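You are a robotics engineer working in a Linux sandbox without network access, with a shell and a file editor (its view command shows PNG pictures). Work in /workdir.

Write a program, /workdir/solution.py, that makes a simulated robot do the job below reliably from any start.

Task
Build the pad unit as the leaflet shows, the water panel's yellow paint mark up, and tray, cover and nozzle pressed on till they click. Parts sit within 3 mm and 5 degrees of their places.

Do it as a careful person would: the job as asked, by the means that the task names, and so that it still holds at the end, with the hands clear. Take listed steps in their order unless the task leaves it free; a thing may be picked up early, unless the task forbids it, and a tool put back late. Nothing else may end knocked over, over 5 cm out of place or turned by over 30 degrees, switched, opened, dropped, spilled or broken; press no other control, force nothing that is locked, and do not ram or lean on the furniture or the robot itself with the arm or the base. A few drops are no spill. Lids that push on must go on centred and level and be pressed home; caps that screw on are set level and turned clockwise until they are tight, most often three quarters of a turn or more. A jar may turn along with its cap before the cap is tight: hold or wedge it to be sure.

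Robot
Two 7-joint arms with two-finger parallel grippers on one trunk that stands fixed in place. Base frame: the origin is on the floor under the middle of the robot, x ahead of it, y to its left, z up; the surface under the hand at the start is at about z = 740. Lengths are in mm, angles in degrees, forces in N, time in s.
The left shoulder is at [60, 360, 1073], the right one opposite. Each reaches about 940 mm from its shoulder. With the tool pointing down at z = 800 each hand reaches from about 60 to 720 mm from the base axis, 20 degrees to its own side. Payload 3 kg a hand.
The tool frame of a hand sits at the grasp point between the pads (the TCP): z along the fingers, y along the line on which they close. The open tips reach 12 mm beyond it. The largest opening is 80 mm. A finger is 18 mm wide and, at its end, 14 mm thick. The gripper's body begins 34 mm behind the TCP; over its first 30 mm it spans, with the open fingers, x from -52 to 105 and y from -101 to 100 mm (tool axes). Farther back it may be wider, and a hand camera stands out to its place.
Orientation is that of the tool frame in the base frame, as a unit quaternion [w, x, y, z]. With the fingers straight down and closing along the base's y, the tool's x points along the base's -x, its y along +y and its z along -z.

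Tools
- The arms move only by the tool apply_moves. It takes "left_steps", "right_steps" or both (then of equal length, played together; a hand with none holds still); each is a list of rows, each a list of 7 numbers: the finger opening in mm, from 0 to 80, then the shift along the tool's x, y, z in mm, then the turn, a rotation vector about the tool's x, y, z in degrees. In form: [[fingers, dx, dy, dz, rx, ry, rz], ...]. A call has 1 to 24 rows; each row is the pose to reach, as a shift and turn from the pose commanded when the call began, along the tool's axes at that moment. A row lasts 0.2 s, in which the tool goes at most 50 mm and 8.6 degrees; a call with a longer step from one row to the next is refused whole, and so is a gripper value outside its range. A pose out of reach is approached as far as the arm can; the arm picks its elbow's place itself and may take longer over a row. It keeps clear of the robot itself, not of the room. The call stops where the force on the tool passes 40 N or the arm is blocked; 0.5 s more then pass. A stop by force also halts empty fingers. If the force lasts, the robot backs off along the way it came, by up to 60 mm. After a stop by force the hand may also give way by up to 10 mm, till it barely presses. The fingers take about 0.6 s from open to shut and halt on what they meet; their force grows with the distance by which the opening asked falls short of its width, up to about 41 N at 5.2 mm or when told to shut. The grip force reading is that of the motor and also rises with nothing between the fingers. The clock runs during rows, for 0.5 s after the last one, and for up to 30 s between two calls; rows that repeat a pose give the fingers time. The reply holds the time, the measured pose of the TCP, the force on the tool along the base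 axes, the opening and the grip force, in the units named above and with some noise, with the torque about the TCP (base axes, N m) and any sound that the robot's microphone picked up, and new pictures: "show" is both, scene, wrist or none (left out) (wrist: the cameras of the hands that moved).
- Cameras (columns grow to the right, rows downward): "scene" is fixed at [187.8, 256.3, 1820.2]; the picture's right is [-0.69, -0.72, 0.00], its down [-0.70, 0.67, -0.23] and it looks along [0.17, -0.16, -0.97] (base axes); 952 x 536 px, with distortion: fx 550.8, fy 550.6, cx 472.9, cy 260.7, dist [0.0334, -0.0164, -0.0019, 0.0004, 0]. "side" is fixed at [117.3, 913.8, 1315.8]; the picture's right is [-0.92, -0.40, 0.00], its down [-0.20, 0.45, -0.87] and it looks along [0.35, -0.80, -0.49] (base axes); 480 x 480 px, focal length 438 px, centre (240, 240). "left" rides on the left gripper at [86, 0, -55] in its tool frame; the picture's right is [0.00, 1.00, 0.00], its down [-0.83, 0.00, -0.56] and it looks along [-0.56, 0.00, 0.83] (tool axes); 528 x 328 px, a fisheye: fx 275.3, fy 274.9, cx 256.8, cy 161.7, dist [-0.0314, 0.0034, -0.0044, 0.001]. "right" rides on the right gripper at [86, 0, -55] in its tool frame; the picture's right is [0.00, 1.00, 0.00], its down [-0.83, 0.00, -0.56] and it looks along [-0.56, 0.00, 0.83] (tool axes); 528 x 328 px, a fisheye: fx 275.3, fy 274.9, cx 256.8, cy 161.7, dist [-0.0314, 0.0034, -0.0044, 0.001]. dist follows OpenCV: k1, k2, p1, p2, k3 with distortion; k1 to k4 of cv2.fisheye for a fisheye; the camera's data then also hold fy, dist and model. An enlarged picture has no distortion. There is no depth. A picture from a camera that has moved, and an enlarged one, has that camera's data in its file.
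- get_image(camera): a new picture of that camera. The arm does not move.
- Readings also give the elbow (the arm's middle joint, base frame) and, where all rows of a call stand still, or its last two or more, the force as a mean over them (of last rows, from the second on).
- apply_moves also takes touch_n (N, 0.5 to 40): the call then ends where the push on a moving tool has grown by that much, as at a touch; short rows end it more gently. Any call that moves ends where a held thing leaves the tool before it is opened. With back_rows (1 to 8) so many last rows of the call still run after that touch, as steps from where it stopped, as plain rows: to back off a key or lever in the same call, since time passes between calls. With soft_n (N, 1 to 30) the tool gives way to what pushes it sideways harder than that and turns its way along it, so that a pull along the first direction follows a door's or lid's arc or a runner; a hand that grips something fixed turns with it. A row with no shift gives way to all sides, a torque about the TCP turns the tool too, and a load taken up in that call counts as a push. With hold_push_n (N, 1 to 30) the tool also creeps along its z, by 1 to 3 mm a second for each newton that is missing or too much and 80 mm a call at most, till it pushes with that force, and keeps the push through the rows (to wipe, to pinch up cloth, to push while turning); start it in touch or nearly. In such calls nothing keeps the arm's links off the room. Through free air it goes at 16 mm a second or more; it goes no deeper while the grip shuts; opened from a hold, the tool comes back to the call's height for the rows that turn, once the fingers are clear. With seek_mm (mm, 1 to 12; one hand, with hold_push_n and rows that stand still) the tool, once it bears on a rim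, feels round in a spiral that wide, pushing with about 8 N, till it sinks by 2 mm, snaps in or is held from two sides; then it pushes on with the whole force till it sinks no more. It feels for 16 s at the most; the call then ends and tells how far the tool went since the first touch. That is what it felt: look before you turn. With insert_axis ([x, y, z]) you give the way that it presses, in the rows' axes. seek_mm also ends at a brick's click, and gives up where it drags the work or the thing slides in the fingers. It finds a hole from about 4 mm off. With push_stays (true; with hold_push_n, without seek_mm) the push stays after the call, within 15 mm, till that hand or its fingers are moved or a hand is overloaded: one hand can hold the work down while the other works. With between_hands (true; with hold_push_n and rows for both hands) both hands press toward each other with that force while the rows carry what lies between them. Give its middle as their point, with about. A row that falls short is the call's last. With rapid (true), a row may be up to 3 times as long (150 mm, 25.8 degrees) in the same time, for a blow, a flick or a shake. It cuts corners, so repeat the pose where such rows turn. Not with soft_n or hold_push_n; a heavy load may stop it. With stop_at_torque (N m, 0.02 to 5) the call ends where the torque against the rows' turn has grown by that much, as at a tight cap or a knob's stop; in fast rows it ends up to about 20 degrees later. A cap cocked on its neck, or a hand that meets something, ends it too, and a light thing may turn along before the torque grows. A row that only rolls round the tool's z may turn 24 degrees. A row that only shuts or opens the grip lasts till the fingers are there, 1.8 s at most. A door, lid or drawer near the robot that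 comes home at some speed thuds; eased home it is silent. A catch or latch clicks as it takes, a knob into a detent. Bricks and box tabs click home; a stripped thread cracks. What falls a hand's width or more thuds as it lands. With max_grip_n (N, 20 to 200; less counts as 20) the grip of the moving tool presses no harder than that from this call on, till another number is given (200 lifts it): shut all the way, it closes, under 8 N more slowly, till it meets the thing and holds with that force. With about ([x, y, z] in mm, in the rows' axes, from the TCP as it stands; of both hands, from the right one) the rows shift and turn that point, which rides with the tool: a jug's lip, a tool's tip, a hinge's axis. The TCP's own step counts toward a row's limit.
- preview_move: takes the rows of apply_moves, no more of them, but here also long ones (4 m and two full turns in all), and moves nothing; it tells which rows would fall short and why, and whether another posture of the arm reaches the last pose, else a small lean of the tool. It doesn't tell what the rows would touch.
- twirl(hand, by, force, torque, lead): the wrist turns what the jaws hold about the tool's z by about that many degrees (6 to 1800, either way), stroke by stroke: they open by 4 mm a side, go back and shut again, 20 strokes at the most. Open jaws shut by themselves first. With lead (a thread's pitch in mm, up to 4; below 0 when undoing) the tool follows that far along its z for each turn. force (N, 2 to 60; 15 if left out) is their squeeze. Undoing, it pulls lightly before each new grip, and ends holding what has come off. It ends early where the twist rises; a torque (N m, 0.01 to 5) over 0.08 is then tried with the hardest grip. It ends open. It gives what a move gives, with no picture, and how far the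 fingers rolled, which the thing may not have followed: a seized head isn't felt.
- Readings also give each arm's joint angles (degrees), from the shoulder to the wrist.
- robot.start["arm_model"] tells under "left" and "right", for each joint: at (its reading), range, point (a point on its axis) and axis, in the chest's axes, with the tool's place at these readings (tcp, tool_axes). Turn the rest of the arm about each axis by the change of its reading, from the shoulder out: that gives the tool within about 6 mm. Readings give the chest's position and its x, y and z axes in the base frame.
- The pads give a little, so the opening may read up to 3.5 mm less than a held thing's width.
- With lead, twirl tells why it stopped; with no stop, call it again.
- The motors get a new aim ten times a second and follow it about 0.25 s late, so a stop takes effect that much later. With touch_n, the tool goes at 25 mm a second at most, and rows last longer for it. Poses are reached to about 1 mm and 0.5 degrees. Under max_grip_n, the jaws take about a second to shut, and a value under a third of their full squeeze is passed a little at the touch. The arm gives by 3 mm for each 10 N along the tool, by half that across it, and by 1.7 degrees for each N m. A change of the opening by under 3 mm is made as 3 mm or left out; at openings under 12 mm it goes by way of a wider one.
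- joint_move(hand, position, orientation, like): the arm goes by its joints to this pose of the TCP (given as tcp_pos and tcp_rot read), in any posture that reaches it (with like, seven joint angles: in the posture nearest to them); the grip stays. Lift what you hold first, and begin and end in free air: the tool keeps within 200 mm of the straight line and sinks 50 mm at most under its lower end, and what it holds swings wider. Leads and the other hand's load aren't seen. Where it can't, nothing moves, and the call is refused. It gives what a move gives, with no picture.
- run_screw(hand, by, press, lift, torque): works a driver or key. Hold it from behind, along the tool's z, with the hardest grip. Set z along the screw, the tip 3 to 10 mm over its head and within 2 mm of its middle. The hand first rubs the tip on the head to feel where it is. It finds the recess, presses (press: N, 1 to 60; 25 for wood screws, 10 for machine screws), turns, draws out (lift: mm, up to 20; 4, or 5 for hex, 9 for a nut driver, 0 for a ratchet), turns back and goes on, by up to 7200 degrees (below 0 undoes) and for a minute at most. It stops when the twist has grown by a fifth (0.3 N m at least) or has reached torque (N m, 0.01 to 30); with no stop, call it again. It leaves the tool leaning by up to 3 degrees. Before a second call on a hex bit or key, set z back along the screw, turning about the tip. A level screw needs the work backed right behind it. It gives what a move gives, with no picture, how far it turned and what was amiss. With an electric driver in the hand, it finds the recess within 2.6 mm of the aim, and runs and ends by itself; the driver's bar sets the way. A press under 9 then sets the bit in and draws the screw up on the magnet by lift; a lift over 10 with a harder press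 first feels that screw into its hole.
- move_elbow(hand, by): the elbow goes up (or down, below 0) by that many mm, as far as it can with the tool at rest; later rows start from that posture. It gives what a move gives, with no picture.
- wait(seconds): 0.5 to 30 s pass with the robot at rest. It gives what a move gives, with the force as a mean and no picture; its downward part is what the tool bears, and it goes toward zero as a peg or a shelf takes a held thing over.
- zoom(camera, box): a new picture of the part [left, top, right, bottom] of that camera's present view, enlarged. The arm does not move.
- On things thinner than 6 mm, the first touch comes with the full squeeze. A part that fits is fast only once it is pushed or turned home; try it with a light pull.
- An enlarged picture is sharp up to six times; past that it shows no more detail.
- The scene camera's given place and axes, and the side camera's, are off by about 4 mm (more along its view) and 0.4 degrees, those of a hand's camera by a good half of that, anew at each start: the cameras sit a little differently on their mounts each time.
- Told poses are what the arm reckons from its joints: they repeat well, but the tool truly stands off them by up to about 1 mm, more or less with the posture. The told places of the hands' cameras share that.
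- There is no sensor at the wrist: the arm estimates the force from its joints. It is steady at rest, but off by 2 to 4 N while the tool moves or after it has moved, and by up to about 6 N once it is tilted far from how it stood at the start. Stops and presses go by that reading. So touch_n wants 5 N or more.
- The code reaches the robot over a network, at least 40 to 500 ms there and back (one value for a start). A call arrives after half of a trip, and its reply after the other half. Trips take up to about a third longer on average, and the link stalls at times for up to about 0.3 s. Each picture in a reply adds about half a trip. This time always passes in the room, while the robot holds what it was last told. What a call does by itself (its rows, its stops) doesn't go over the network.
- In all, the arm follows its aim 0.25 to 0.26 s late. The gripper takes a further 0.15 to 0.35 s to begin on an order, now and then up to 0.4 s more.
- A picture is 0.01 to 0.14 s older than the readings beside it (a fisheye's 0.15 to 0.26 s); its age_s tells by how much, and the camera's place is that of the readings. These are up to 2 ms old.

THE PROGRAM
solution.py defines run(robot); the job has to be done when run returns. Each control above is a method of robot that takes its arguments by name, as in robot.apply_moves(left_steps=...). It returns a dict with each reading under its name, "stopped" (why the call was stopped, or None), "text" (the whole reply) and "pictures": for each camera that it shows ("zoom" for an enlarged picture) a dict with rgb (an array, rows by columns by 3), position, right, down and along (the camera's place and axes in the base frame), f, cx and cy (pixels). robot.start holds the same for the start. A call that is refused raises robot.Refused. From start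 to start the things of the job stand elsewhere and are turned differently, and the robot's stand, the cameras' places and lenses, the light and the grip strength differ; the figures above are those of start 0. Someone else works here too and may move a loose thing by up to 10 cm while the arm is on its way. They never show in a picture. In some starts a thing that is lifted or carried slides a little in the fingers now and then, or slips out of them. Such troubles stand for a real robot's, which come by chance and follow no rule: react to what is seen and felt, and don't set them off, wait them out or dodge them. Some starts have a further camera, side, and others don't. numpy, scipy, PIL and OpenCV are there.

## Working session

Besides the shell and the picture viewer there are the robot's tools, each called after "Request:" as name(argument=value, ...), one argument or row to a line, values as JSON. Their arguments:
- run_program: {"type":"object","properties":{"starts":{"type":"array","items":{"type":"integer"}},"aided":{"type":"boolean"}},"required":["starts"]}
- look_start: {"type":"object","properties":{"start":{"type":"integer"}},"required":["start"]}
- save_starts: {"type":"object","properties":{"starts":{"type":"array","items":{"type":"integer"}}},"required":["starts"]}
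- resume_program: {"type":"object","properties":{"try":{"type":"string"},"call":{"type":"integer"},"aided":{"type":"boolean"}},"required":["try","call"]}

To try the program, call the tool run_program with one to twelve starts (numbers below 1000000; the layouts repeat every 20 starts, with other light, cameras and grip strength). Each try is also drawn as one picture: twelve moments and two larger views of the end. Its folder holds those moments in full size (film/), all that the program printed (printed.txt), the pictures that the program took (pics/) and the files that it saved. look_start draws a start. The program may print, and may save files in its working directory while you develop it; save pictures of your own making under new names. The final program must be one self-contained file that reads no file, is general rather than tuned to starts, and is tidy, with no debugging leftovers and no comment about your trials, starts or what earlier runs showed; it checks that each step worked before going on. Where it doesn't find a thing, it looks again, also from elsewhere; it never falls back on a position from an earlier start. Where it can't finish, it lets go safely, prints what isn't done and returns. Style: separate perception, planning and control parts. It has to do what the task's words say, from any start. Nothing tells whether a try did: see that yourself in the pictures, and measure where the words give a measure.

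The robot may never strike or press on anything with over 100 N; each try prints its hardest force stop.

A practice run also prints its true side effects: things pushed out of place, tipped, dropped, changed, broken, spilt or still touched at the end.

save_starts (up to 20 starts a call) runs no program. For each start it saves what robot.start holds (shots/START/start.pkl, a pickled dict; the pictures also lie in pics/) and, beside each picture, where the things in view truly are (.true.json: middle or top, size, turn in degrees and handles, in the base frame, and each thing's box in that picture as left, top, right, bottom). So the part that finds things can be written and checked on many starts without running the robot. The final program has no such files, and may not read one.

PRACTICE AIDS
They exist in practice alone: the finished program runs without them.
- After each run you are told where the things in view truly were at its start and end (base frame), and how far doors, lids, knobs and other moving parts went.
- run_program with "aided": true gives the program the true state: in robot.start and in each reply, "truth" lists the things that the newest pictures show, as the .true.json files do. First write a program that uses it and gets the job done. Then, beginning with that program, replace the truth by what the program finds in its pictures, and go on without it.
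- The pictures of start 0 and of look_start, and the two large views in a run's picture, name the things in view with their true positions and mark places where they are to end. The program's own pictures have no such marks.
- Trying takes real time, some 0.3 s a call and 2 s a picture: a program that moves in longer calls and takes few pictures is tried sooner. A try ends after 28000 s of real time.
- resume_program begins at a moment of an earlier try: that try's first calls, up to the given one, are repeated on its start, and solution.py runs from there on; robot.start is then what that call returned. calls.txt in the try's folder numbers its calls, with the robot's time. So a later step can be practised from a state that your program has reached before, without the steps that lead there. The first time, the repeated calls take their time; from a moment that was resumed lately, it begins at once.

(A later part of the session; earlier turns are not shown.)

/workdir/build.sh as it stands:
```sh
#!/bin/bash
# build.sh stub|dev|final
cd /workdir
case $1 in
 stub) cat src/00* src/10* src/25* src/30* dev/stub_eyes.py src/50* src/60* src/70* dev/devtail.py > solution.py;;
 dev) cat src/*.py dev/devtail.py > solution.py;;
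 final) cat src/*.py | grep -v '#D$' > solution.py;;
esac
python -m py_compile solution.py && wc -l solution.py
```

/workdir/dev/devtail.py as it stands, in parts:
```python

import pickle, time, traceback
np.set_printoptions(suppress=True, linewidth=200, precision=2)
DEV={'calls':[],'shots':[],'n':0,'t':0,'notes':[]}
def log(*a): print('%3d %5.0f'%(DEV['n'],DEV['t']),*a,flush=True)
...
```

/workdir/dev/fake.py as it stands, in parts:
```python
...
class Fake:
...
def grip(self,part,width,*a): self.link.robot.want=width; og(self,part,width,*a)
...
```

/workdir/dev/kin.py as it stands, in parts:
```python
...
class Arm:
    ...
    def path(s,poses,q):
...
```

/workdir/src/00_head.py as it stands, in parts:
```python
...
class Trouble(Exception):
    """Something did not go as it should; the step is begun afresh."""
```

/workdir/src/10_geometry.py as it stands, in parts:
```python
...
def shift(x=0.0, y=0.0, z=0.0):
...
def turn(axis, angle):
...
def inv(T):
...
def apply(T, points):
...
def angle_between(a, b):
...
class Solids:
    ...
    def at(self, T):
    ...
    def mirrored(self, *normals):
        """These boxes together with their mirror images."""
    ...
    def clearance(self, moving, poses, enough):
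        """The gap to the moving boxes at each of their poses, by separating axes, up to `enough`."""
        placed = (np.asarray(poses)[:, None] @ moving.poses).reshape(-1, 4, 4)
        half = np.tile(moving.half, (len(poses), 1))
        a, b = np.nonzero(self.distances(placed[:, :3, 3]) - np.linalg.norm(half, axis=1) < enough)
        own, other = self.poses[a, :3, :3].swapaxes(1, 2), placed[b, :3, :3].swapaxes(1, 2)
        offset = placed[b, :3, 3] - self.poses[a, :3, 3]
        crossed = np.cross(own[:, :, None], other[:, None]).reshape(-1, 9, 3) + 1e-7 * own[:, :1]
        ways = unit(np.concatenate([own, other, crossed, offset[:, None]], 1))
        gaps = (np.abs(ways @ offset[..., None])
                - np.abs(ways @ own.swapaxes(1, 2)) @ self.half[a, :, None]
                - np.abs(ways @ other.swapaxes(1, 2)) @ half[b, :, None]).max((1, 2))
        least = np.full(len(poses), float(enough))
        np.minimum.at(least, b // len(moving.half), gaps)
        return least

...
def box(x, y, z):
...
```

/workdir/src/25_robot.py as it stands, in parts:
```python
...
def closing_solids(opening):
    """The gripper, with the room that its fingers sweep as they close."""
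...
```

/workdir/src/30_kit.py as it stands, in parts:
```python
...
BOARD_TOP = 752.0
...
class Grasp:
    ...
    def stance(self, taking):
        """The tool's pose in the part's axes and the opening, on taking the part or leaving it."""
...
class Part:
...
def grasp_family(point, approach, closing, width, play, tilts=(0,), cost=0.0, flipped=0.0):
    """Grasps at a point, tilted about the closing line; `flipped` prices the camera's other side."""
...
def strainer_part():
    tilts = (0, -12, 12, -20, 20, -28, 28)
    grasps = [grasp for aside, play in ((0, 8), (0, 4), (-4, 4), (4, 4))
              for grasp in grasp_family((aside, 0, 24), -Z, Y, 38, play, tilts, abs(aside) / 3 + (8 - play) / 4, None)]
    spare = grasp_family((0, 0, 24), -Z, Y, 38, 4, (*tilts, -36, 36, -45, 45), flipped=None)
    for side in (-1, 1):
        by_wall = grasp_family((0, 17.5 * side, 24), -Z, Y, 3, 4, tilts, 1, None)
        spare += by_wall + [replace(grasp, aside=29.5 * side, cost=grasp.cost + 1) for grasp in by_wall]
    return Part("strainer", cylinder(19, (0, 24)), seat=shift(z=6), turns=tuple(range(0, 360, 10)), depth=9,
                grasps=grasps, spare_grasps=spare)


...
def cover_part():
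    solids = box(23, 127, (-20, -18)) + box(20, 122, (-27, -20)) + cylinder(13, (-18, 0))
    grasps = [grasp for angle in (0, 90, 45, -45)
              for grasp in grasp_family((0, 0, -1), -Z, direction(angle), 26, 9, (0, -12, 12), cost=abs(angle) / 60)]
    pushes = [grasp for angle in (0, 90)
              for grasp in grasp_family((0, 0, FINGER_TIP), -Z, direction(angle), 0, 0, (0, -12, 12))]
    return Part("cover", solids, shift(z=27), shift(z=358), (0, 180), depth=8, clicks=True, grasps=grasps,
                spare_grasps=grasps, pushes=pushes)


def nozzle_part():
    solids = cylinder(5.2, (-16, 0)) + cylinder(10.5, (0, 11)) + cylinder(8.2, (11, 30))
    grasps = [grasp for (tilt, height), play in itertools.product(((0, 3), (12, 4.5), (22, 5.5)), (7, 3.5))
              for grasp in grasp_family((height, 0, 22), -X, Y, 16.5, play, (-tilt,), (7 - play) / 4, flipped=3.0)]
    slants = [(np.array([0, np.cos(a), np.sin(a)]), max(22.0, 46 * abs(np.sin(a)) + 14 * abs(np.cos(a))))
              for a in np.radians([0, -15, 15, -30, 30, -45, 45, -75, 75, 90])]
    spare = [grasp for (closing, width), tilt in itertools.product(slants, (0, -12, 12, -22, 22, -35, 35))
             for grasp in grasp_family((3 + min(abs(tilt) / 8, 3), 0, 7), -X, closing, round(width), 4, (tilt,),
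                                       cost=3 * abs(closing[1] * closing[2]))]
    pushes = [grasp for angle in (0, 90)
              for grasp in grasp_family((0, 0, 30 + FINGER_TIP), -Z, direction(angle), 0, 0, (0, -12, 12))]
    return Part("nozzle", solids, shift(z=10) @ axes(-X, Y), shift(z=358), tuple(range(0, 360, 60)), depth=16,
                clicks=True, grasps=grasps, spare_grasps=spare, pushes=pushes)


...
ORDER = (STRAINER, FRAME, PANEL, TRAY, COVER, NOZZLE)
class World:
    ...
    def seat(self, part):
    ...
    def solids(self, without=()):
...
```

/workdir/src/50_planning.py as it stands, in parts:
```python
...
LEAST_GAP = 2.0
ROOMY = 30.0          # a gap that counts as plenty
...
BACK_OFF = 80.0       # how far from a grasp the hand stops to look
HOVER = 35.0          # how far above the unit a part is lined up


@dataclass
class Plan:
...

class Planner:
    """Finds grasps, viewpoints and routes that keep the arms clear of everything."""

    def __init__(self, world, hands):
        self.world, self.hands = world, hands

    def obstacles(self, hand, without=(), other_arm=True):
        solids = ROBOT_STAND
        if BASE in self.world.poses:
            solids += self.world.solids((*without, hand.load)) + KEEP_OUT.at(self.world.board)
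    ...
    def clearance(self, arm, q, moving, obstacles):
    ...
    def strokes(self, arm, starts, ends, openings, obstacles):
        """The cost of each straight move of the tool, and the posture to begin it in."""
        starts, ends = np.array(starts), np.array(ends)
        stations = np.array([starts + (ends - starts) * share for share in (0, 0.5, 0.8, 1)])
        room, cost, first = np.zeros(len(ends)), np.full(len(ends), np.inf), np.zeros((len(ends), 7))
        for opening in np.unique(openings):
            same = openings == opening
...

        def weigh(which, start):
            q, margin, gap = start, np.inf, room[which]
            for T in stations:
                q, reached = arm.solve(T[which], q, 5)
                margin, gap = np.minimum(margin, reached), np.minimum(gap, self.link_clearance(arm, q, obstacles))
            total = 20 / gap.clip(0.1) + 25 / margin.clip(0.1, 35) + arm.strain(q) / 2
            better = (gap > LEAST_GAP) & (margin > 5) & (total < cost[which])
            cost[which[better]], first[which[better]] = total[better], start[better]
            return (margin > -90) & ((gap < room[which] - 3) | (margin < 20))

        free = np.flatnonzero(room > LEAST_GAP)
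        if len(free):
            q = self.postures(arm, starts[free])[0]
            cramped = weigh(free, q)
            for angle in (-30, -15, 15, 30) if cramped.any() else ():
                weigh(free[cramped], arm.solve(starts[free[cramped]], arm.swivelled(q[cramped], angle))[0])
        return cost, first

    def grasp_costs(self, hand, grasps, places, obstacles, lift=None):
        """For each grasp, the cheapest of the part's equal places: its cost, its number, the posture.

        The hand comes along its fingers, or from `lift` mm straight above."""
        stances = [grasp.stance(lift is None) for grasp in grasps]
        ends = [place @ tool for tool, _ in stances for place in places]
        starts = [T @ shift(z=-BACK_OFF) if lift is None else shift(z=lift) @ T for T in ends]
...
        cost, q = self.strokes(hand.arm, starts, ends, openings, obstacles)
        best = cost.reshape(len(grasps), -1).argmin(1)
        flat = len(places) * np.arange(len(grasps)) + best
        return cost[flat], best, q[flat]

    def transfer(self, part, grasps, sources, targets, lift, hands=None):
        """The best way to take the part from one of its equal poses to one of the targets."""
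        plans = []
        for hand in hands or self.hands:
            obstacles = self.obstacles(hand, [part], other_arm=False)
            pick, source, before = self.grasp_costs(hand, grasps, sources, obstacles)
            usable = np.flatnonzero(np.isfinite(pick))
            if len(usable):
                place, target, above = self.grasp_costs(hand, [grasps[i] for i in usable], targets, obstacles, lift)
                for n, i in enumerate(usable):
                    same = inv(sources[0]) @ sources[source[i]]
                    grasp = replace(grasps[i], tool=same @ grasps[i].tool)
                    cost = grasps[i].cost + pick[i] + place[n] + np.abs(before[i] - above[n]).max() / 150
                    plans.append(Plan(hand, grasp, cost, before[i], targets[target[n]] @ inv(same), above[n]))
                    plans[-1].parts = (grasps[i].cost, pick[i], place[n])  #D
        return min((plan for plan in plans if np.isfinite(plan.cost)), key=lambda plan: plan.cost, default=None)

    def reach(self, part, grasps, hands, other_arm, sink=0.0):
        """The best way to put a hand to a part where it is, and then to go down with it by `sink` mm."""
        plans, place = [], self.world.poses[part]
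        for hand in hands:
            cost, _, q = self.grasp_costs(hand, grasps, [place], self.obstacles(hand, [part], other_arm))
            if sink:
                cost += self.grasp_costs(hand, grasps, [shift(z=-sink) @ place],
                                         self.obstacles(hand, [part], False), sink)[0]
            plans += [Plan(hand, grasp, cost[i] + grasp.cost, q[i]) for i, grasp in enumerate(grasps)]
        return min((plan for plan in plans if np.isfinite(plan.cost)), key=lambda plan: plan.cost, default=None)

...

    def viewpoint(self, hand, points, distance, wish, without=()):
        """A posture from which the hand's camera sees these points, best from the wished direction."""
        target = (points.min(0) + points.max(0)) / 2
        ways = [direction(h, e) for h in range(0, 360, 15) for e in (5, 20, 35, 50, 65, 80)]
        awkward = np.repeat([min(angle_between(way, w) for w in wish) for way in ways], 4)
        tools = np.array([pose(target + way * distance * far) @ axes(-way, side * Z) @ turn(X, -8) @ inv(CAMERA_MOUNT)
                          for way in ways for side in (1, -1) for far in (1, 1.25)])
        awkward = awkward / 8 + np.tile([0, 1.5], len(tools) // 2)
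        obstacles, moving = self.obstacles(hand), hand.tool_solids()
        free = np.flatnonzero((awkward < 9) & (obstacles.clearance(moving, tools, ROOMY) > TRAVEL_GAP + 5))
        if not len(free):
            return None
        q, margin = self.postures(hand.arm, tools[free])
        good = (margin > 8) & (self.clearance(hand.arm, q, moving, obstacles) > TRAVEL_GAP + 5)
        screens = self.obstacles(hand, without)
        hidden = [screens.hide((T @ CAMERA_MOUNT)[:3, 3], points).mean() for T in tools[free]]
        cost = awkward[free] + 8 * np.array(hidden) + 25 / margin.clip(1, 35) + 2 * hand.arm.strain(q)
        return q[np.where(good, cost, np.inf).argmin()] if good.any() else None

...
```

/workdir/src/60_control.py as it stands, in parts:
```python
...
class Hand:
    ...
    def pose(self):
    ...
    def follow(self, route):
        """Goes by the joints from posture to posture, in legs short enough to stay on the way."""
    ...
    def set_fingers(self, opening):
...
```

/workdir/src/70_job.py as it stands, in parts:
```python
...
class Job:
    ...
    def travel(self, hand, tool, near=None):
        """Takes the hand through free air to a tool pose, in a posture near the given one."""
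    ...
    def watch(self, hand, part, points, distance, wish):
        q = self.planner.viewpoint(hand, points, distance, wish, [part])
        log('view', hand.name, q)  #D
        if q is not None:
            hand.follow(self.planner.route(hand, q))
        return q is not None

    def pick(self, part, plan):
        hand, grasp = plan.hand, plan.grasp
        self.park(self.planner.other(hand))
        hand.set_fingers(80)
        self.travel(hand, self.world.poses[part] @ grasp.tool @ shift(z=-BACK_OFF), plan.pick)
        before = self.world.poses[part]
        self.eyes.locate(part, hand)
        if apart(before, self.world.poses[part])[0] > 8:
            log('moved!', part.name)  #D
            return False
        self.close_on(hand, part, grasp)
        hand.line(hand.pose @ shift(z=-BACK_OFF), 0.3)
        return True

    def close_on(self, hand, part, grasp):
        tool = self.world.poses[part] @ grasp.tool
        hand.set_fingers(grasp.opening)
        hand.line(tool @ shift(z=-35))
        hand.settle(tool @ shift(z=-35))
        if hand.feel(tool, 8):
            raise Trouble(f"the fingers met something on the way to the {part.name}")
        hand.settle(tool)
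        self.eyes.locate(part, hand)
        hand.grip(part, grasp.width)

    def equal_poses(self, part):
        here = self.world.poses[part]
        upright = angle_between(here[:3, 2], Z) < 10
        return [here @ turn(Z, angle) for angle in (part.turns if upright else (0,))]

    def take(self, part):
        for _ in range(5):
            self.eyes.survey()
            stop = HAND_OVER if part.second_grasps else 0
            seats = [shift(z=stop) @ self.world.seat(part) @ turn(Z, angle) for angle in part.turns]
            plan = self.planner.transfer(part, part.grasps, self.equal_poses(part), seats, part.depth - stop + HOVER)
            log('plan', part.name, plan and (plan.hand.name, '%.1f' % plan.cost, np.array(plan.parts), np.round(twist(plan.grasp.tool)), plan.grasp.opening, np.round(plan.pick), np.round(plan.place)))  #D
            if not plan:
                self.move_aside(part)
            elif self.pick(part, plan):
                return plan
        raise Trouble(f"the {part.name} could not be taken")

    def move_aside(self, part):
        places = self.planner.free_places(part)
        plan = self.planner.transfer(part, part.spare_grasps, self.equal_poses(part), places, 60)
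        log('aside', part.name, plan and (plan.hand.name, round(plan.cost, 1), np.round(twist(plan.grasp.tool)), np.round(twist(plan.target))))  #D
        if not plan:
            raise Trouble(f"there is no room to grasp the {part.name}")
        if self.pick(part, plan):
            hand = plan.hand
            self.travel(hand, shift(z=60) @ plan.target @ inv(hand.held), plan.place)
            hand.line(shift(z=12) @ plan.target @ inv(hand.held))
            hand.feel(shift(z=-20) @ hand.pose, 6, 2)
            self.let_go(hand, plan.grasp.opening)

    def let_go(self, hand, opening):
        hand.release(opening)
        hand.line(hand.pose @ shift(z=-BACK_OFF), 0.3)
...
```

```bash
cd /workdir && python - <<'E'
p='src/30_kit.py'; s=open(p).read()
a=s.index("    spare = grasp_family((0, 0, 24), -Z, Y, 38, 4"); b=s.index('    return Part("strainer"')
s=s[:a]+'''    spare = []
    for forward, height in ((0, 24), (0, 28), (-3, 28), (3, 28)):
        price, tilts = (height - 24 + abs(forward)) / 8, range(-30, 31, 5)
        spare += grasp_family((forward, 0, height), -Z, Y, 38, 4, range(-45, 46, 5), price, None)
        for side in (-1, 1):
            by_wall = grasp_family((forward, 17.5 * side, height), -Z, Y, 3, 4, tilts, price + 1, None)
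            spare += by_wall + [replace(grasp, aside=29.5 * side, cost=grasp.cost + 1) for grasp in by_wall]
'''+s[b:]
a=s.index("    spare = [grasp for (closing, width), tilt"); b=s.index('    pushes = [grasp for angle in (0, 90)\n              for grasp in grasp_family((0, 0, 30 +')
s=s[:a]+'''    spare = [grasp for (closing, width), tilt, forward, height
             in itertools.product(slants, range(-50, 51, 5), (0, -4, 4), (3, 6))
             for grasp in grasp_family((height + min(abs(tilt) / 8, 2), 0, 7) + forward * np.cross(X, closing), -X,
                                       closing, round(width), 4, (tilt,),
                                       3 * abs(closing[1] * closing[2]) + (abs(forward) + height - 3) / 6)]
'''+s[b:]
open(p,'w').write(s)
p='src/50_planning.py'; s=open(p).read()
s=s.replace('''        for opening in np.unique(openings):
            same = openings == opening
            room[same] = np.min([obstacles.clearance(closing_solids(opening), T[same], ROOMY) for T in stations], 0)
''','''        for T, opening in itertools.product(stations[::-1], np.unique(openings)):
            same = (openings == opening) & (room > LEAST_GAP)
            room[same] = np.minimum(room[same], obstacles.clearance(closing_solids(opening), T[same], ROOMY))
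''')
s=s.replace("room, cost, first = np.zeros(len(ends)),","room, cost, first = np.full(len(ends), ROOMY),")
open(p,'w').write(s)
p='src/10_geometry.py'; s=open(p).read()
s=s.replace('''        placed = (np.asarray(poses)[:, None] @ moving.poses).reshape(-1, 4, 4)
''','''        if len(poses) > 200:
            return np.concatenate([self.clearance(moving, poses[i:i + 200], enough) for i in range(0, len(poses), 200)])
        placed = (np.asarray(poses)[:, None] @ moving.poses).reshape(-1, 4, 4)
''')
open(p,'w').write(s)
E
./build.sh stub; export OMP_NUM_THREADS=1;  time python dev/t_dbg.py strainer 4 8 9 & time python dev/t_dbg.py nozzle 14; wait
```

```text
982 solution.py
14 places 12
left [(np.float64(3.9766273520795767), np.float64(3.99093358182469), 0, array([  8.,   0.,   7., -71., -38.,  29.]), 56), (np.float64(3.6321932300898077), np.float64(3.6321932300898077), 0, array([  5.,  -4.,   6.,  71., -71., -92.]), 56), (np.float64(3.6321932300898077), np.float64(3.6321932300898077), 0, array([  8.,  -4.,   6.,  71., -71., -92.]), 56)]
  pick usable 0 [inf inf inf inf inf]
right [(np.float64(3.9766273520795767), np.float64(3.99093358182469), 0, array([  8.,   0.,   7., -71., -38.,  29.]), 56), (np.float64(3.6321932300898077), np.float64(3.6321932300898077), 0, array([  5.,  -4.,   6.,  71., -71., -92.]), 56), (np.float64(3.6321932300898077), np.float64(3.6321932300898077), 0, array([  8.,  -4.,   6.,  71., -71., -92.]), 56)]
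  pick usable 3 [6.16 6.63 6.64  inf  inf]
4 places 12
left [(np.float64(10.526910838600546), np.float64(10.548882828257067), 28, array([  3., -18.,  28.,   0., 155.,   0.]), 80), (np.float64(10.28454863159412), np.float64(10.868450535007689), 28, array([  3., -18.,  28.,   0., 160.,   0.]), 80), (np.float64(9.748008360009749), np.float64(9.748008360009749), 29, array([ -3., -18.,  28.,   0., 165.,   0.]), 11)]
  pick usable 19 [3.53 3.81 4.13 4.46 4.71]
right [(np.float64(10.526910838600546), np.float64(10.548882828257067), 28, array([  3., -18.,  28.,   0., 155.,   0.]), 80), (np.float64(10.28454863159412), np.float64(10.868450535007689), 28, array([  3., -18.,  28.,   0., 160.,   0.]), 80), (np.float64(9.748008360009749), np.float64(9.748008360009749), 29, array([ -3., -18.,  28.,   0., 165.,   0.]), 11)]
  pick usable 16 [4.21 6.41 6.48 7.   7.19]
8 places 12
left [(np.float64(9.638272541907604), np.float64(9.638272541907604), 27, array([ -3., -18.,  28.,   0., 155.,   0.]), 80), (np.float64(6.638272541907604), np.float64(6.638272541907604), 27, array([  0., -18.,  24.,   0., 155.,   0.]), 80), (np.float64(6.638272541907604), np.float64(6.638272541907604), 27, array([  0., -18.,  28.,   0., 155.,   0.]), 80)]
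  pick usable 5 [3.52 4.49 4.51 6.09 7.02]
right [(np.float64(9.638272541907604), np.float64(9.638272541907604), 27, array([ -3., -18.,  28.,   0., 155.,   0.]), 80), (np.float64(6.638272541907604), np.float64(6.638272541907604), 27, array([  0., -18.,  24.,   0., 155.,   0.]), 80), (np.float64(6.638272541907604), np.float64(6.638272541907604), 27, array([  0., -18.,  28.,   0., 155.,   0.]), 80)]
  pick usable 0 [inf inf inf inf inf]
9 places 12
left [(np.float64(9.609314646139381), np.float64(9.609314646139381), 29, array([  3., -18.,  28.,   0., 170.,   0.]), 11), (np.float64(9.462487553049026), np.float64(9.462487553049026), 29, array([  3., -18.,  28.,   0., 175.,   0.]), 11), (np.float64(9.179252170967354), np.float64(9.179252170967354), 29, array([  3., -18.,  28.,   0., 180.,   0.]), 11)]
  pick usable 20 [3.58 3.73 3.82 4.2  4.27]
right [(np.float64(9.609314646139381), np.float64(9.609314646139381), 29, array([  3., -18.,  28.,   0., 170.,   0.]), 11), (np.float64(9.462487553049026), np.float64(9.462487553049026), 29, array([  3., -18.,  28.,   0., 175.,   0.]), 11), (np.float64(9.179252170967354), np.float64(9.179252170967354), 29, array([  3., -18.,  28.,   0., 180.,   0.]), 11)]
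  pick usable 1 [10.72   inf   inf   inf   inf]
real	0m9.324s
user	0m6.420s
sys	0m0.303s

real	0m20.812s
user	0m17.643s
sys	0m1.035s
```

```bash
cd /workdir && python - <<'E'
p='src/50_planning.py'; s=open(p).read()
a=s.index("    def grasp_costs("); b=s.index("    def viewpoint(")
s=s[:a]+'''    def grasp_costs(self, hand, grasps, places, obstacles, lift=None):
        """The cost and the first posture for each grasp (rows) at each of the part's places (columns).

        The hand comes along its fingers to take the part, or from `lift` mm above to leave it."""
        stances = [grasp.stance(lift is None) for grasp in grasps]
        ends = (np.array(places) @ np.array([tool for tool, _ in stances])[:, None]).reshape(-1, 4, 4)
        starts = ends @ shift(z=-BACK_OFF) if lift is None else shift(z=lift) @ ends
        openings = np.repeat([opening for _, opening in stances], len(places))
        cost, q = self.strokes(hand.arm, starts, ends, openings, obstacles)
        return cost.reshape(len(grasps), -1), q.reshape(len(grasps), -1, 7)

    def transfer(self, part, grasps, targets, lift):
        """The best way to take the part from where it lies to one of the targets."""
        plans, here = [], self.world.poses[part]
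        turns = [turn(Z, angle) for angle in (part.turns if angle_between(here[:3, 2], Z) < 10 else (0,))]
        for hand in self.hands:
            obstacles = self.obstacles(hand, [part], other_arm=False)
            pick, before = self.grasp_costs(hand, grasps, [here @ same for same in turns], obstacles)
            pick += [[grasp.cost] for grasp in grasps]
            best = np.transpose(np.unravel_index(pick.argsort(None)[:SHORTLIST], pick.shape))
            best = [(i, j) for i, j in best if np.isfinite(pick[i, j])]
            if best:
                turned = [replace(grasps[i], tool=turns[j] @ grasps[i].tool) for i, j in best]
                place, above = self.grasp_costs(hand, turned, targets, obstacles, lift)
                for (i, j), grasp, costs, postures in zip(best, turned, place, above):
                    costs = pick[i, j] + costs + np.abs(postures - before[i, j]).max(1) / 150
                    k = costs.argmin()
                    plans.append(Plan(hand, grasp, costs[k], before[i, j], targets[k], postures[k]))
                    plans[-1].parts = (grasp.cost, pick[i, j] - grasp.cost, costs[k] - pick[i, j])  #D
        return cheapest(plans)

    def reach(self, part, grasps, hands, other_arm, sink=0.0):
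        """The best way to put a hand to a part where it is, and then to go down with it by `sink` mm."""
        plans, place = [], self.world.poses[part]
        for hand in hands:
            cost, q = self.grasp_costs(hand, grasps, [place], self.obstacles(hand, [part], other_arm))
            if sink:
                cost += self.grasp_costs(hand, grasps, [shift(z=-sink) @ place],
                                         self.obstacles(hand, [part], False), sink)[0]
            plans += [Plan(hand, grasp, cost[i, 0] + grasp.cost, q[i, 0]) for i, grasp in enumerate(grasps)]
        return cheapest(plans)

    def free_places(self, part, targets, lift):
        """Places on the board with room about them, from which the part is easily mounted."""
        here = self.world.poses[part]
        lying = pose((0, 0, here[2, 3] - BOARD_TOP), here[:3, :3])
        places = np.array([shift(*apply(self.world.board, (x, y, 0))) @ turn(Z, angle) @ lying
                           for x in range(-120, 121, 40) for y in range(-360, 361, 40) for angle in range(0, 360, 45)])
        rim = box((170, 400), 600, (0, 99)).mirrored(X) + box(400, (420, 600), (0, 99)).mirrored(Y)
        on_board = rim.at(self.world.board).clearance(part.solids, places, 20) > 10
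        room = self.world.solids([part]).clearance(part.solids, places, 90) * on_board
        way = np.linalg.norm(places[:, :3, 3] - here[:3, 3], axis=1)
        places = [places[i] for i in np.argsort(way / 10 - room)[:SHORTLIST] if room[i] > 15]
        cost = np.full(len(places), np.inf)
        for hand in self.hands if places else ():
            obstacles = self.obstacles(hand, [part], other_arm=False)
            mounting = self.grasp_costs(hand, part.grasps, targets, obstacles, lift)[0].min(1, keepdims=True)
            mounting += [[grasp.cost] for grasp in part.grasps]
            cost = np.minimum(cost, (self.grasp_costs(hand, part.grasps, places, obstacles)[0] + mounting).min(0))
        return [place for place, own in zip(places, cost) if own < cost.min() + 2]

'''+s[b:]
s=s.replace('''HOVER = 35.0          # how far above the unit a part is lined up
''','''HOVER = 35.0          # how far above the unit a part is lined up
SHORTLIST = 40        # how many candidates are worked out in full
''')
s=s.replace('''class Planner:
''','''def cheapest(plans):
    return min((plan for plan in plans if np.isfinite(plan.cost)), key=lambda plan: plan.cost, default=None)


class Planner:
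''')
open(p,'w').write(s)
p='src/70_job.py'; s=open(p).read()
s=s.replace("self.planner.transfer(part, part.grasps, self.equal_poses(part), seats, part.depth - stop + HOVER)","self.planner.transfer(part, part.grasps, seats, part.depth - stop + HOVER)")
s=s.replace('''            if not plan:
                self.move_aside(part)
            elif''','''            if (not plan or plan.cost > 11) and self.move_aside(part, seats, part.depth - stop + HOVER, plan):
                continue
            if''')
a=s.index("    def equal_poses("); b=s.index("    def take(")
s=s[:a]+s[b:]
s=s.replace('''    def move_aside(self, part):
        places = self.planner.free_places(part)
        plan = self.planner.transfer(part, part.spare_grasps, self.equal_poses(part), places, 60)
''','''    def move_aside(self, part, seats, lift, direct):
        places = self.planner.free_places(part, seats, lift)
        plan = places and part.spare_grasps and self.planner.transfer(part, part.spare_grasps, places, 60)
''')
s=s.replace('''        if not plan:
            raise Trouble(f"there is no room to grasp the {part.name}")
''','''        if direct and (not plan or plan.cost > direct.cost - 1):
            return False
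        if not plan:
            raise Trouble(f"there is no room to grasp the {part.name}")
''')
s=s.replace('''            self.let_go(hand, plan.grasp.opening)

    def let_go''','''            self.let_go(hand, plan.grasp.opening)
        return True

    def let_go''')
s=s.replace("self.travel(hand, self.world.poses[part] @ grasp.tool @ shift(z=-BACK_OFF), plan.pick)","self.travel(hand, self.world.poses[part] @ grasp.stance(True)[0] @ shift(z=-BACK_OFF), plan.pick)")
s=s.replace('''        tool = self.world.poses[part] @ grasp.tool
        hand.set_fingers(grasp.opening)
''','''        tool, opening = grasp.stance(True)
        tool = self.world.poses[part] @ tool
        hand.set_fingers(opening)
''')
s=s.replace('''        hand.grip(part, grasp.width)
''','''        self.world.poses[part] = shift(*hand.pose[:3, 1] * grasp.aside) @ self.world.poses[part]
        hand.grip(part, grasp.width, 80 if any(np.allclose(g.tool[:3, 3], grasp.tool[:3, 3]) for g in part.grasps) else 2)
''')
s=s.replace('''        if q is not None:
            hand.follow(self.planner.route(hand, q))
        return q is not None
''','''        if q is not None:
            try:
                route = self.planner.route(hand, q)
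            except Trouble:
                log('no route to view')
                return False
            hand.follow(route)
        return q is not None
''')
open(p,'w').write(s)
E
cat > dev/t_plan.py <<'E'
import sys; sys.path.insert(0,'/workdir/dev')
from fake import *
import time
for n in map(int,sys.argv[2:]):
    job=Job(Fake(n)); W=job.world; P=job.planner
    for part in ORDER:
        if part.name in sys.argv[1]:
            t=time.time()
            seats=[W.seat(part)@turn(Z,a) for a in part.turns]
            p=P.transfer(part,part.grasps,seats,part.depth+HOVER)
            o=f'{n} {part.name} '+(f'{p.hand.name} {p.cost:.1f} {np.array(p.parts)} tilt {angle_between((W.poses[part]@p.grasp.tool)[:3,2],-Z):.0f} open {p.grasp.opening} {np.round(p.pick)} {np.round(p.place)}' if p else 'None')
            if not p or p.cost>11:
                pl=P.free_places(part,seats,part.depth+HOVER)
                p=P.transfer(part,part.spare_grasps,pl,60)
                o+=f'\n     aside {len(pl)} '+(f'{p.hand.name} {p.cost:.1f} {np.array(p.parts)} tilt {angle_between((W.poses[part]@p.grasp.tool)[:3,2],-Z):.0f} open {p.grasp.opening} {p.grasp.aside} {np.round(p.pick)} to {(inv(W.board)@p.target)[:2,3]}' if p else 'None')
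            print(o,'%.1fs'%(time.time()-t))
        W.poses[part]=W.seat(part)
E
./build.sh stub; export OMP_NUM_THREADS=1; python dev/t_plan.py strainer,nozzle 0 1 2 3 4 5 6 7 8 9 > /tmp/a & python dev/t_plan.py strainer,nozzle 10 11 12 13 14 15 16 17 18 19 > /tmp/b; wait; cat /tmp/a /tmp/b
```

```text
1002 solution.py
0 strainer left 5.2 [0.   2.56 2.69] tilt 0 open 54 [ 58.  21.   0. 125.  -0.  33.  -2.] [ 33.  19.   0. 135.  -0.  26.   3.] 4.1s
0 nozzle left 8.0 [0.   3.25 4.73] tilt 0 open 30.5 [ 73.  38. -24. 103.  21.  44. -28.] [  44.  -25.    0.  149. -120.   54.  -45.] 0.3s
1 strainer left 6.2 [0.   3.6  2.62] tilt 0 open 54 [ 59.  34.   0. 103.  -0.  43.  19.] [ 31.  33.   0. 111.  -0.  36.   2.] 4.2s
1 nozzle left 7.0 [0.   2.84 4.19] tilt 0 open 30.5 [54. 38.  0. 98. -0. 44. 78.] [  40.   -6.    0.  130. -124.   50.  -43.] 0.3s
2 strainer right 5.7 [0.   2.85 2.83] tilt 0 open 54 [ 66.  10. -57. 151.  19.  25.  62.] [ 23.  34.  -0. 109.   0.  37.   3.] 3.7s
2 nozzle None
     aside 40 right 10.1 [2.42 4.56 3.15] tilt 15 open 56 0.0 [ 35.  24.  -1. 128. -19.  15.  39.] to [-120.  120.] 5.3s
3 strainer left 9.0 [1.33 3.35 4.28] tilt 20 open 54 [ 50.  38.   0. 101.  30.  31. -74.] [  28.   36.    0.  103.   24.   51. -129.] 0.8s
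3 nozzle right 8.7 [0.8  4.07 3.79] tilt 12 open 30.5 [ 30.  14.   0. 146. -12.   9.  21.] [  44.    1.    0.  119. -104.   44.  -60.] 0.1s
4 strainer None
     aside 3 None 4.9s
4 nozzle None
     aside 40 left 8.4 [1.33 3.65 3.41] tilt 20 open 30 0.0 [ 53.  29.  -0. 119. -38.  25.  84.] to [-120. -160.] 11.6s
5 strainer left 6.2 [0.   3.51 2.66] tilt 0 open 54 [ 58.  36.   0.  99.  -0.  44. -22.] [ 38.  31.   0. 114.  -0.  35.   8.] 2.5s
5 nozzle left 7.0 [0.   2.89 4.14] tilt 0 open 30.5 [65. 41.  0. 92. -0. 47. 82.] [  49.   -6.    0.  131. -117.   58.  -47.] 0.2s
6 strainer left 7.6 [0.8  3.37 3.38] tilt 12 open 54 [ 68.  25.   0. 123. -15.  22.  42.] [ 38.  21.  -1. 137.  -6.  10.  13.] 1.3s
6 nozzle None
     aside 40 left 7.4 [1.3  3.18 2.9 ] tilt 0 open 43 0.0 [ 56.  28.   0. 116.  -0.  36.  34.] to [-120. -240.] 5.3s
7 strainer left 6.2 [0.   3.61 2.63] tilt 0 open 54 [58. 52.  0. 72. -0. 57. -2.] [39. 41.  0. 96. -0. 43.  9.] 2.2s
7 nozzle None
     aside 39 right 6.5 [0.5  3.2  2.78] tilt 0 open 30 0.0 [  5.  15.   0. 137.  -0.  28. -69.] to [-120.  -40.] 6.4s
8 strainer None
     aside 3 None 3.5s
8 nozzle left 7.0 [0.   2.95 4.04] tilt 0 open 30.5 [  54.   49.    0.   79.   -0.   53. -149.] [  48.    6.    0.  117. -116.   56.  -49.] 0.2s
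9 strainer left 15.2 [ 0.8  10.73  3.63] tilt 12 open 54 [ 59.  52.   0.  75.   3.  42. -13.] [  46.   37.    0.  103.   17.   44. -117.]
     aside 3 left 8.9 [1.67 3.82 3.46] tilt 10 open 11 0.0 [ 60.  53.   0.  72.   2.  45. -11.] to [-120. -280.] 5.9s
9 nozzle left 7.6 [0.   3.51 4.11] tilt 0 open 30.5 [  67.   42.    2.   90.   -2.   47. -189.] [  62.    3.    0.  121. -107.   67.  -52.] 0.3s
10 strainer left 6.6 [0.   3.94 2.66] tilt 0 open 54 [ 52.  47.   0.  80.  -0.  53. -28.] [33. 43.  0. 93. -0. 44.  3.] 2.6s
10 nozzle None
     aside 40 right 6.1 [0.67 2.71 2.77] tilt 10 open 54 0.0 [ 13.  21.   0. 128. -19.  31. -80.] to [-120.  -80.] 3.6s
11 strainer left 13.1 [3.67 4.7  4.71] tilt 20 open 46 [ 63.  33.   1. 111.  31.  23. -64.] [  37.   29.    0.  118.   30.   42. -127.]
     aside 7 left 10.1 [3.21 4.07 2.87] tilt 5 open 11 -29.5 [ 67.  32.   0. 107.   6.  37. -47.] to [-120. -240.] 4.8s
11 nozzle None
     aside 37 left 6.2 [0.75 2.68 2.8 ] tilt 0 open 56 0.0 [  61.   36.    0.  102.   -0.   42. -117.] to [-120. -200.] 5.8s
12 strainer left 4.7 [0.   2.1  2.65] tilt 0 open 54 [68. 37.  0. 99. -0. 45. -2.] [ 45.  31.   0. 115.  -0.  34.  15.] 3.4s
12 nozzle right 7.8 [0.   3.37 4.45] tilt 0 open 30.5 [  7.   4.   0. 155.   0.  21. -90.] [  46.  -22.    0.  147. -119.   56.  -46.] 0.2s
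13 strainer left 7.3 [0.8  3.16 3.33] tilt 12 open 54 [ 67.  30.   0. 114.   1.  23.  -4.] [ 41.  25.  -1. 130.  -8.  13.  19.] 2.0s
13 nozzle right 12.8 [3.   4.52 5.24] tilt 0 open 30.5 [ 14.   5.   0. 154.  -0.  21. -71.] [  11.   53.   25.   50.   53.  149. -109.]
     aside 40 right 6.9 [0.33 3.29 3.31] tilt 5 open 30 0.0 [ 13.   5.   0. 153. -12.  24. -61.] to [-120.  -40.] 9.0s
14 strainer left 6.3 [0.   3.68 2.57] tilt 0 open 54 [50. 40.  0. 92. -0. 47. 31.] [ 35.  36.   0. 104.  -0.  39.  15.] 5.8s
14 nozzle None
     aside 40 right 12.0 [2.42 6.64 2.93] tilt 15 open 56 0.0 [  13.   20.    0.  130.   29.   32. -109.] to [-120.  -40.] 6.0s
15 strainer left 4.7 [0.   2.07 2.66] tilt 0 open 54 [ 60.  42.   0.  89.  -0.  49. -20.] [39. 41.  0. 96. -0. 43.  9.] 9.7s
15 nozzle right 11.4 [0.88 6.24 4.28] tilt 0 open 23.5 [  5.  17.  -0. 135.   0.  28.  62.] [  37.   -9.    0.  133. -127.   48.  -41.]
     aside 39 right 7.9 [2.17 2.69 3.05] tilt 0 open 50 0.0 [  4.  18.   0. 133.  -0.  29. -74.] to [-120.  -40.] 5.3s
16 strainer left 7.3 [0.   4.6  2.68] tilt 0 open 54 [ 58.  22.   0. 123.  -0.  34.  -2.] [ 33.  19.   0. 135.  -0.  26.   3.] 2.3s
16 nozzle None
     aside 38 right 9.0 [1.42 4.63 2.91] tilt 0 open 56 0.0 [ 25.   8.   0. 149.   0.  23. -59.] to [-120.  -40.] 3.4s
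17 strainer right 5.4 [0.   2.67 2.76] tilt 0 open 54 [ 60.  10. -52. 149.  19.  26.  41.] [ 23.  34.   0. 109.  -0.  37.  -7.] 3.3s
17 nozzle None
     aside 40 right 8.1 [1.42 3.68 2.97] tilt 0 open 56 0.0 [ -2.  22.   0. 126.  -0.  32. -77.] to [-120.  -40.] 4.1s
18 strainer left 6.6 [0.   3.88 2.71] tilt 0 open 54 [ 51.  36.   0.  99.  -0.  44. -39.] [ 31.  33.   0. 111.  -0.  36.   2.] 2.0s
18 nozzle right 6.9 [0.   2.79 4.08] tilt 0 open 30.5 [ 41.  22.   0. 126.  -0.  32.  22.] [  46.    2.    0.  121. -118.   55.  -47.] 0.2s
19 strainer left 6.3 [0.   3.56 2.71] tilt 0 open 54 [ 61.  29.   0. 111.  -0.  39. -79.] [  41.   26.    0.  123.   -0.   31. -109.] 3.9s
19 nozzle left 6.7 [0.   2.68 4.01] tilt 0 open 30.5 [  64.   30.    0.  112.   -0.   38. -111.] [  55.  -11.    0.  137. -113.   62.  -48.] 0.3s
```

```bash
cd /workdir && python - <<'E'
p='src/50_planning.py'; s=open(p).read()
s=s.replace("np.argsort(way / 10 - room)[:SHORTLIST] if room[i] > 15]\n","np.argsort(way / 10 - room)[:2 * SHORTLIST] if room[i] > 15]\n        if len(self.equal_turns(part)) > 8:\n            return places\n")
s=s.replace('''        plans, here = [], self.world.poses[part]
        turns = [turn(Z, angle) for angle in (part.turns if angle_between(here[:3, 2], Z) < 10 else (0,))]
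''','''        plans, here, turns = [], self.world.poses[part], self.equal_turns(part)
''')
s=s.replace('''    def transfer(self''','''    def equal_turns(self, part):
        """The turns that make no difference to the part as it stands."""
        upright = angle_between(self.world.poses[part][:3, 2], Z) < 10
        return [turn(Z, angle) for angle in (part.turns if upright else (0,))]

    def transfer(self''')
open(p,'w').write(s)
E
./build.sh stub; export OMP_NUM_THREADS=1; python dev/t_plan.py strainer 4 9 > /tmp/a & python dev/t_plan.py strainer 8 11 > /tmp/b; wait; cat /tmp/a /tmp/b
```

```text
1008 solution.py
4 strainer None
     aside 56 left 10.7 [4.21 3.81 2.67] tilt 20 open 11 -29.5 [ 53.  55.   8.  73.   3.  34. -26.] to [-120. -280.] 7.2s
9 strainer left 15.2 [ 0.8  10.73  3.63] tilt 12 open 54 [ 59.  52.   0.  75.   3.  42. -13.] [  46.   37.    0.  103.   17.   44. -117.]
     aside 64 left 8.9 [1.67 3.82 3.46] tilt 10 open 11 0.0 [ 60.  53.   0.  72.   2.  45. -11.] to [-120. -280.] 6.3s
8 strainer None
     aside 64 left 11.4 [4.54 3.52 3.35] tilt 25 open 11 -29.5 [ 53.  51.   0.  80.  28.  32. -58.] to [-120. -280.] 6.2s
11 strainer left 13.1 [3.67 4.7  4.71] tilt 20 open 46 [ 63.  33.   1. 111.  31.  23. -64.] [  37.   29.    0.  118.   30.   42. -127.]
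     aside 56 left 9.6 [1.67 4.79 3.18] tilt 25 open 46 0.0 [ 64.  33.   1. 112.  45.  20. -77.] to [-120. -280.] 5.5s
```

```bash
cd /workdir && export OMP_NUM_THREADS=1; python dev/fake.py 8 > /tmp/a 2>&1 & python dev/fake.py 14 > /tmp/b 2>&1; wait; grep -v follow /tmp/a | cut -c1-200 | tail -40; grep -v follow /tmp/b | tail -8 | cut -c1-200
```

```text
===== 8
  9     9 plan strainer None
  9     9 aside strainer ('left', np.float64(11.4), array([-18.,   3.,  28., 113., 113., -25.]), array([ 410., -300.,  752.,    0.,    0.,   45.]))
 18    22 grip left strainer 3.0 30.0 [0. 0. 0.]
 27    36 plan strainer ('left', '6.4', array([0.  , 3.73, 2.62]), array([  0.,   0.,  24., 127., 127.,   0.]), 54, array([62., 51.,  0., 74., -0., 55., 17.]), array([39., 41.,  0., 96., -0., 43.,  9.
 35    46 grip left strainer 38.0 30.0 [0. 0. 0.]
 39    52 view right [ 72.24  22.68   0.01 139.32 -89.88  80.84 -18.22]
 49    63 down False [ 0. -0. -8. -0. -0. -0.] False
 64    82 plan frame ('left', '5.0', array([0.  , 2.12, 2.9 ]), array([ -23., -128.,  112.,  127.,    0.,  127.]), 40.3, array([  27.,   11.,    0.,  137.,   -0.,   33., -153.]), array([  59.,   35., 
 73    94 grip left frame 12.3 30.0 [0. 0. 0.]
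 79   104 view right [ 26.72  -5.57   0.   102.29  -0.39  84.47 -18.23]
 87   114 down False [ 0. -0. -8. -0. -0.  0.] False
101   131 plan panel ('right', '7.4', array([0.  , 1.88, 5.47]), array([   0., -106.,   60.,  -69.,  -69.,  -69.]), 69, array([ -3., -23.,   0., 144.,   0.,  59.,  -3.]), array([ -2.,  -4.,  -0., 115.
108   139 grip right panel 41.0 30.0 [0. 0. 0.]
114   149 view left [ 33.3  -33.52   0.34 124.89   6.47  60.5  -13.15]
125   164 second (np.float64(4.3), array([  0.,   0., 113., 127., 127.,   0.]), array([ 39.,  29.,   0.,  53.,  -0.,  99., -51.]))
132   174 grip left panel 41.0 30.0 [0. 0. 0.]
136   185 down False [ 0. -0. -8. -0. -0. -0.] False
149   198 plan tray ('left', '3.9', array([0.  , 1.68, 2.26]), array([  0.,  20.,   1., 127., 127.,   0.]), 80, array([ 48.,  16.,   0., 128.,  -0.,  36., -42.]), array([ 37.,  21.,   0.,  75.,  -0., 
157   210 grip left tray 70.5 30.0 [0. 0. 0.]
162   218 view right [ 26.69 -42.09   0.99 127.03   1.99  66.33  -2.73]
170   227 down False [ 0. -0. -8.  0.  0.  0.] False
170   227 press [ 0. -0. -8.  0.  0.  0.] False [0. 0. 0.]
181   238 plan cover ('left', '6.0', array([0.  , 1.86, 4.1 ]), array([  0.,   0.,  -1., 127., 127.,   0.]), 44, array([ 12.,  14.,   0., 136.,   0.,  29.,  12.]), array([ 39.,  23.,   0.,  75.,  -0.,
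189   249 grip left cover 26.0 30.0 [0. 0. 0.]
194   257 view right [ 17.08 -36.21   0.22 125.22  14.35  65.76 -30.68]
201   262 down False [-0.  0. -8. -0. -0.  0.] False
201   262 press [-0.  0. -8. -0. -0.  0.] False [0. 0. 0.]
212   273 plan nozzle ('left', '7.0', array([0.  , 2.95, 4.04]), array([  3.,   0.,  22.,  -0., -90.,  -0.]), 30.5, array([  54.,   49.,    0.,   79.,   -0.,   53., -149.]), array([  48.,    6.,    0.
223   289 grip left nozzle 16.5 30.0 [0. 0. 0.]
229   299 view right [20.22 11.43  0.   78.59 16.03 92.71 80.6 ]
238   309 down False [ 0. -0. -8. -0. -0. -0.] False
238   309 press [ 0. -0. -8. -0. -0. -0.] False [0. 0. 0.]
252   325 cpu 9.973868354
192   242 aside nozzle ('right', np.float64(12.0), array([  5.,  -4.,   6.,  71., -71., -92.]), array([410.,  70., 762.,  29., -87.,  29.]))
201   254 grip right nozzle 48.0 30.0 [0. 0. 0.]
210   270 plan nozzle ('right', '9.3', array([0.  , 5.16, 4.15]), array([  3.,   0.,  22.,  -0., -90.,  -0.]), 30.5, array([ 51.,  20.,   0., 131.,  -0.,  29.,  14.]), array([  42.,   -3.,    0.,  128
220   284 grip right nozzle 16.5 30.0 [0. 0. 0.]
226   294 view left [26.87 18.76  0.   68.6  16.25 93.43 87.71]
235   303 down False [ 0.  0. -8. -0.  0.  0.] False
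235   303 press [ 0.  0. -8. -0.  0.  0.] False [0. 0. 0.]
249   320 cpu 11.857465096
```

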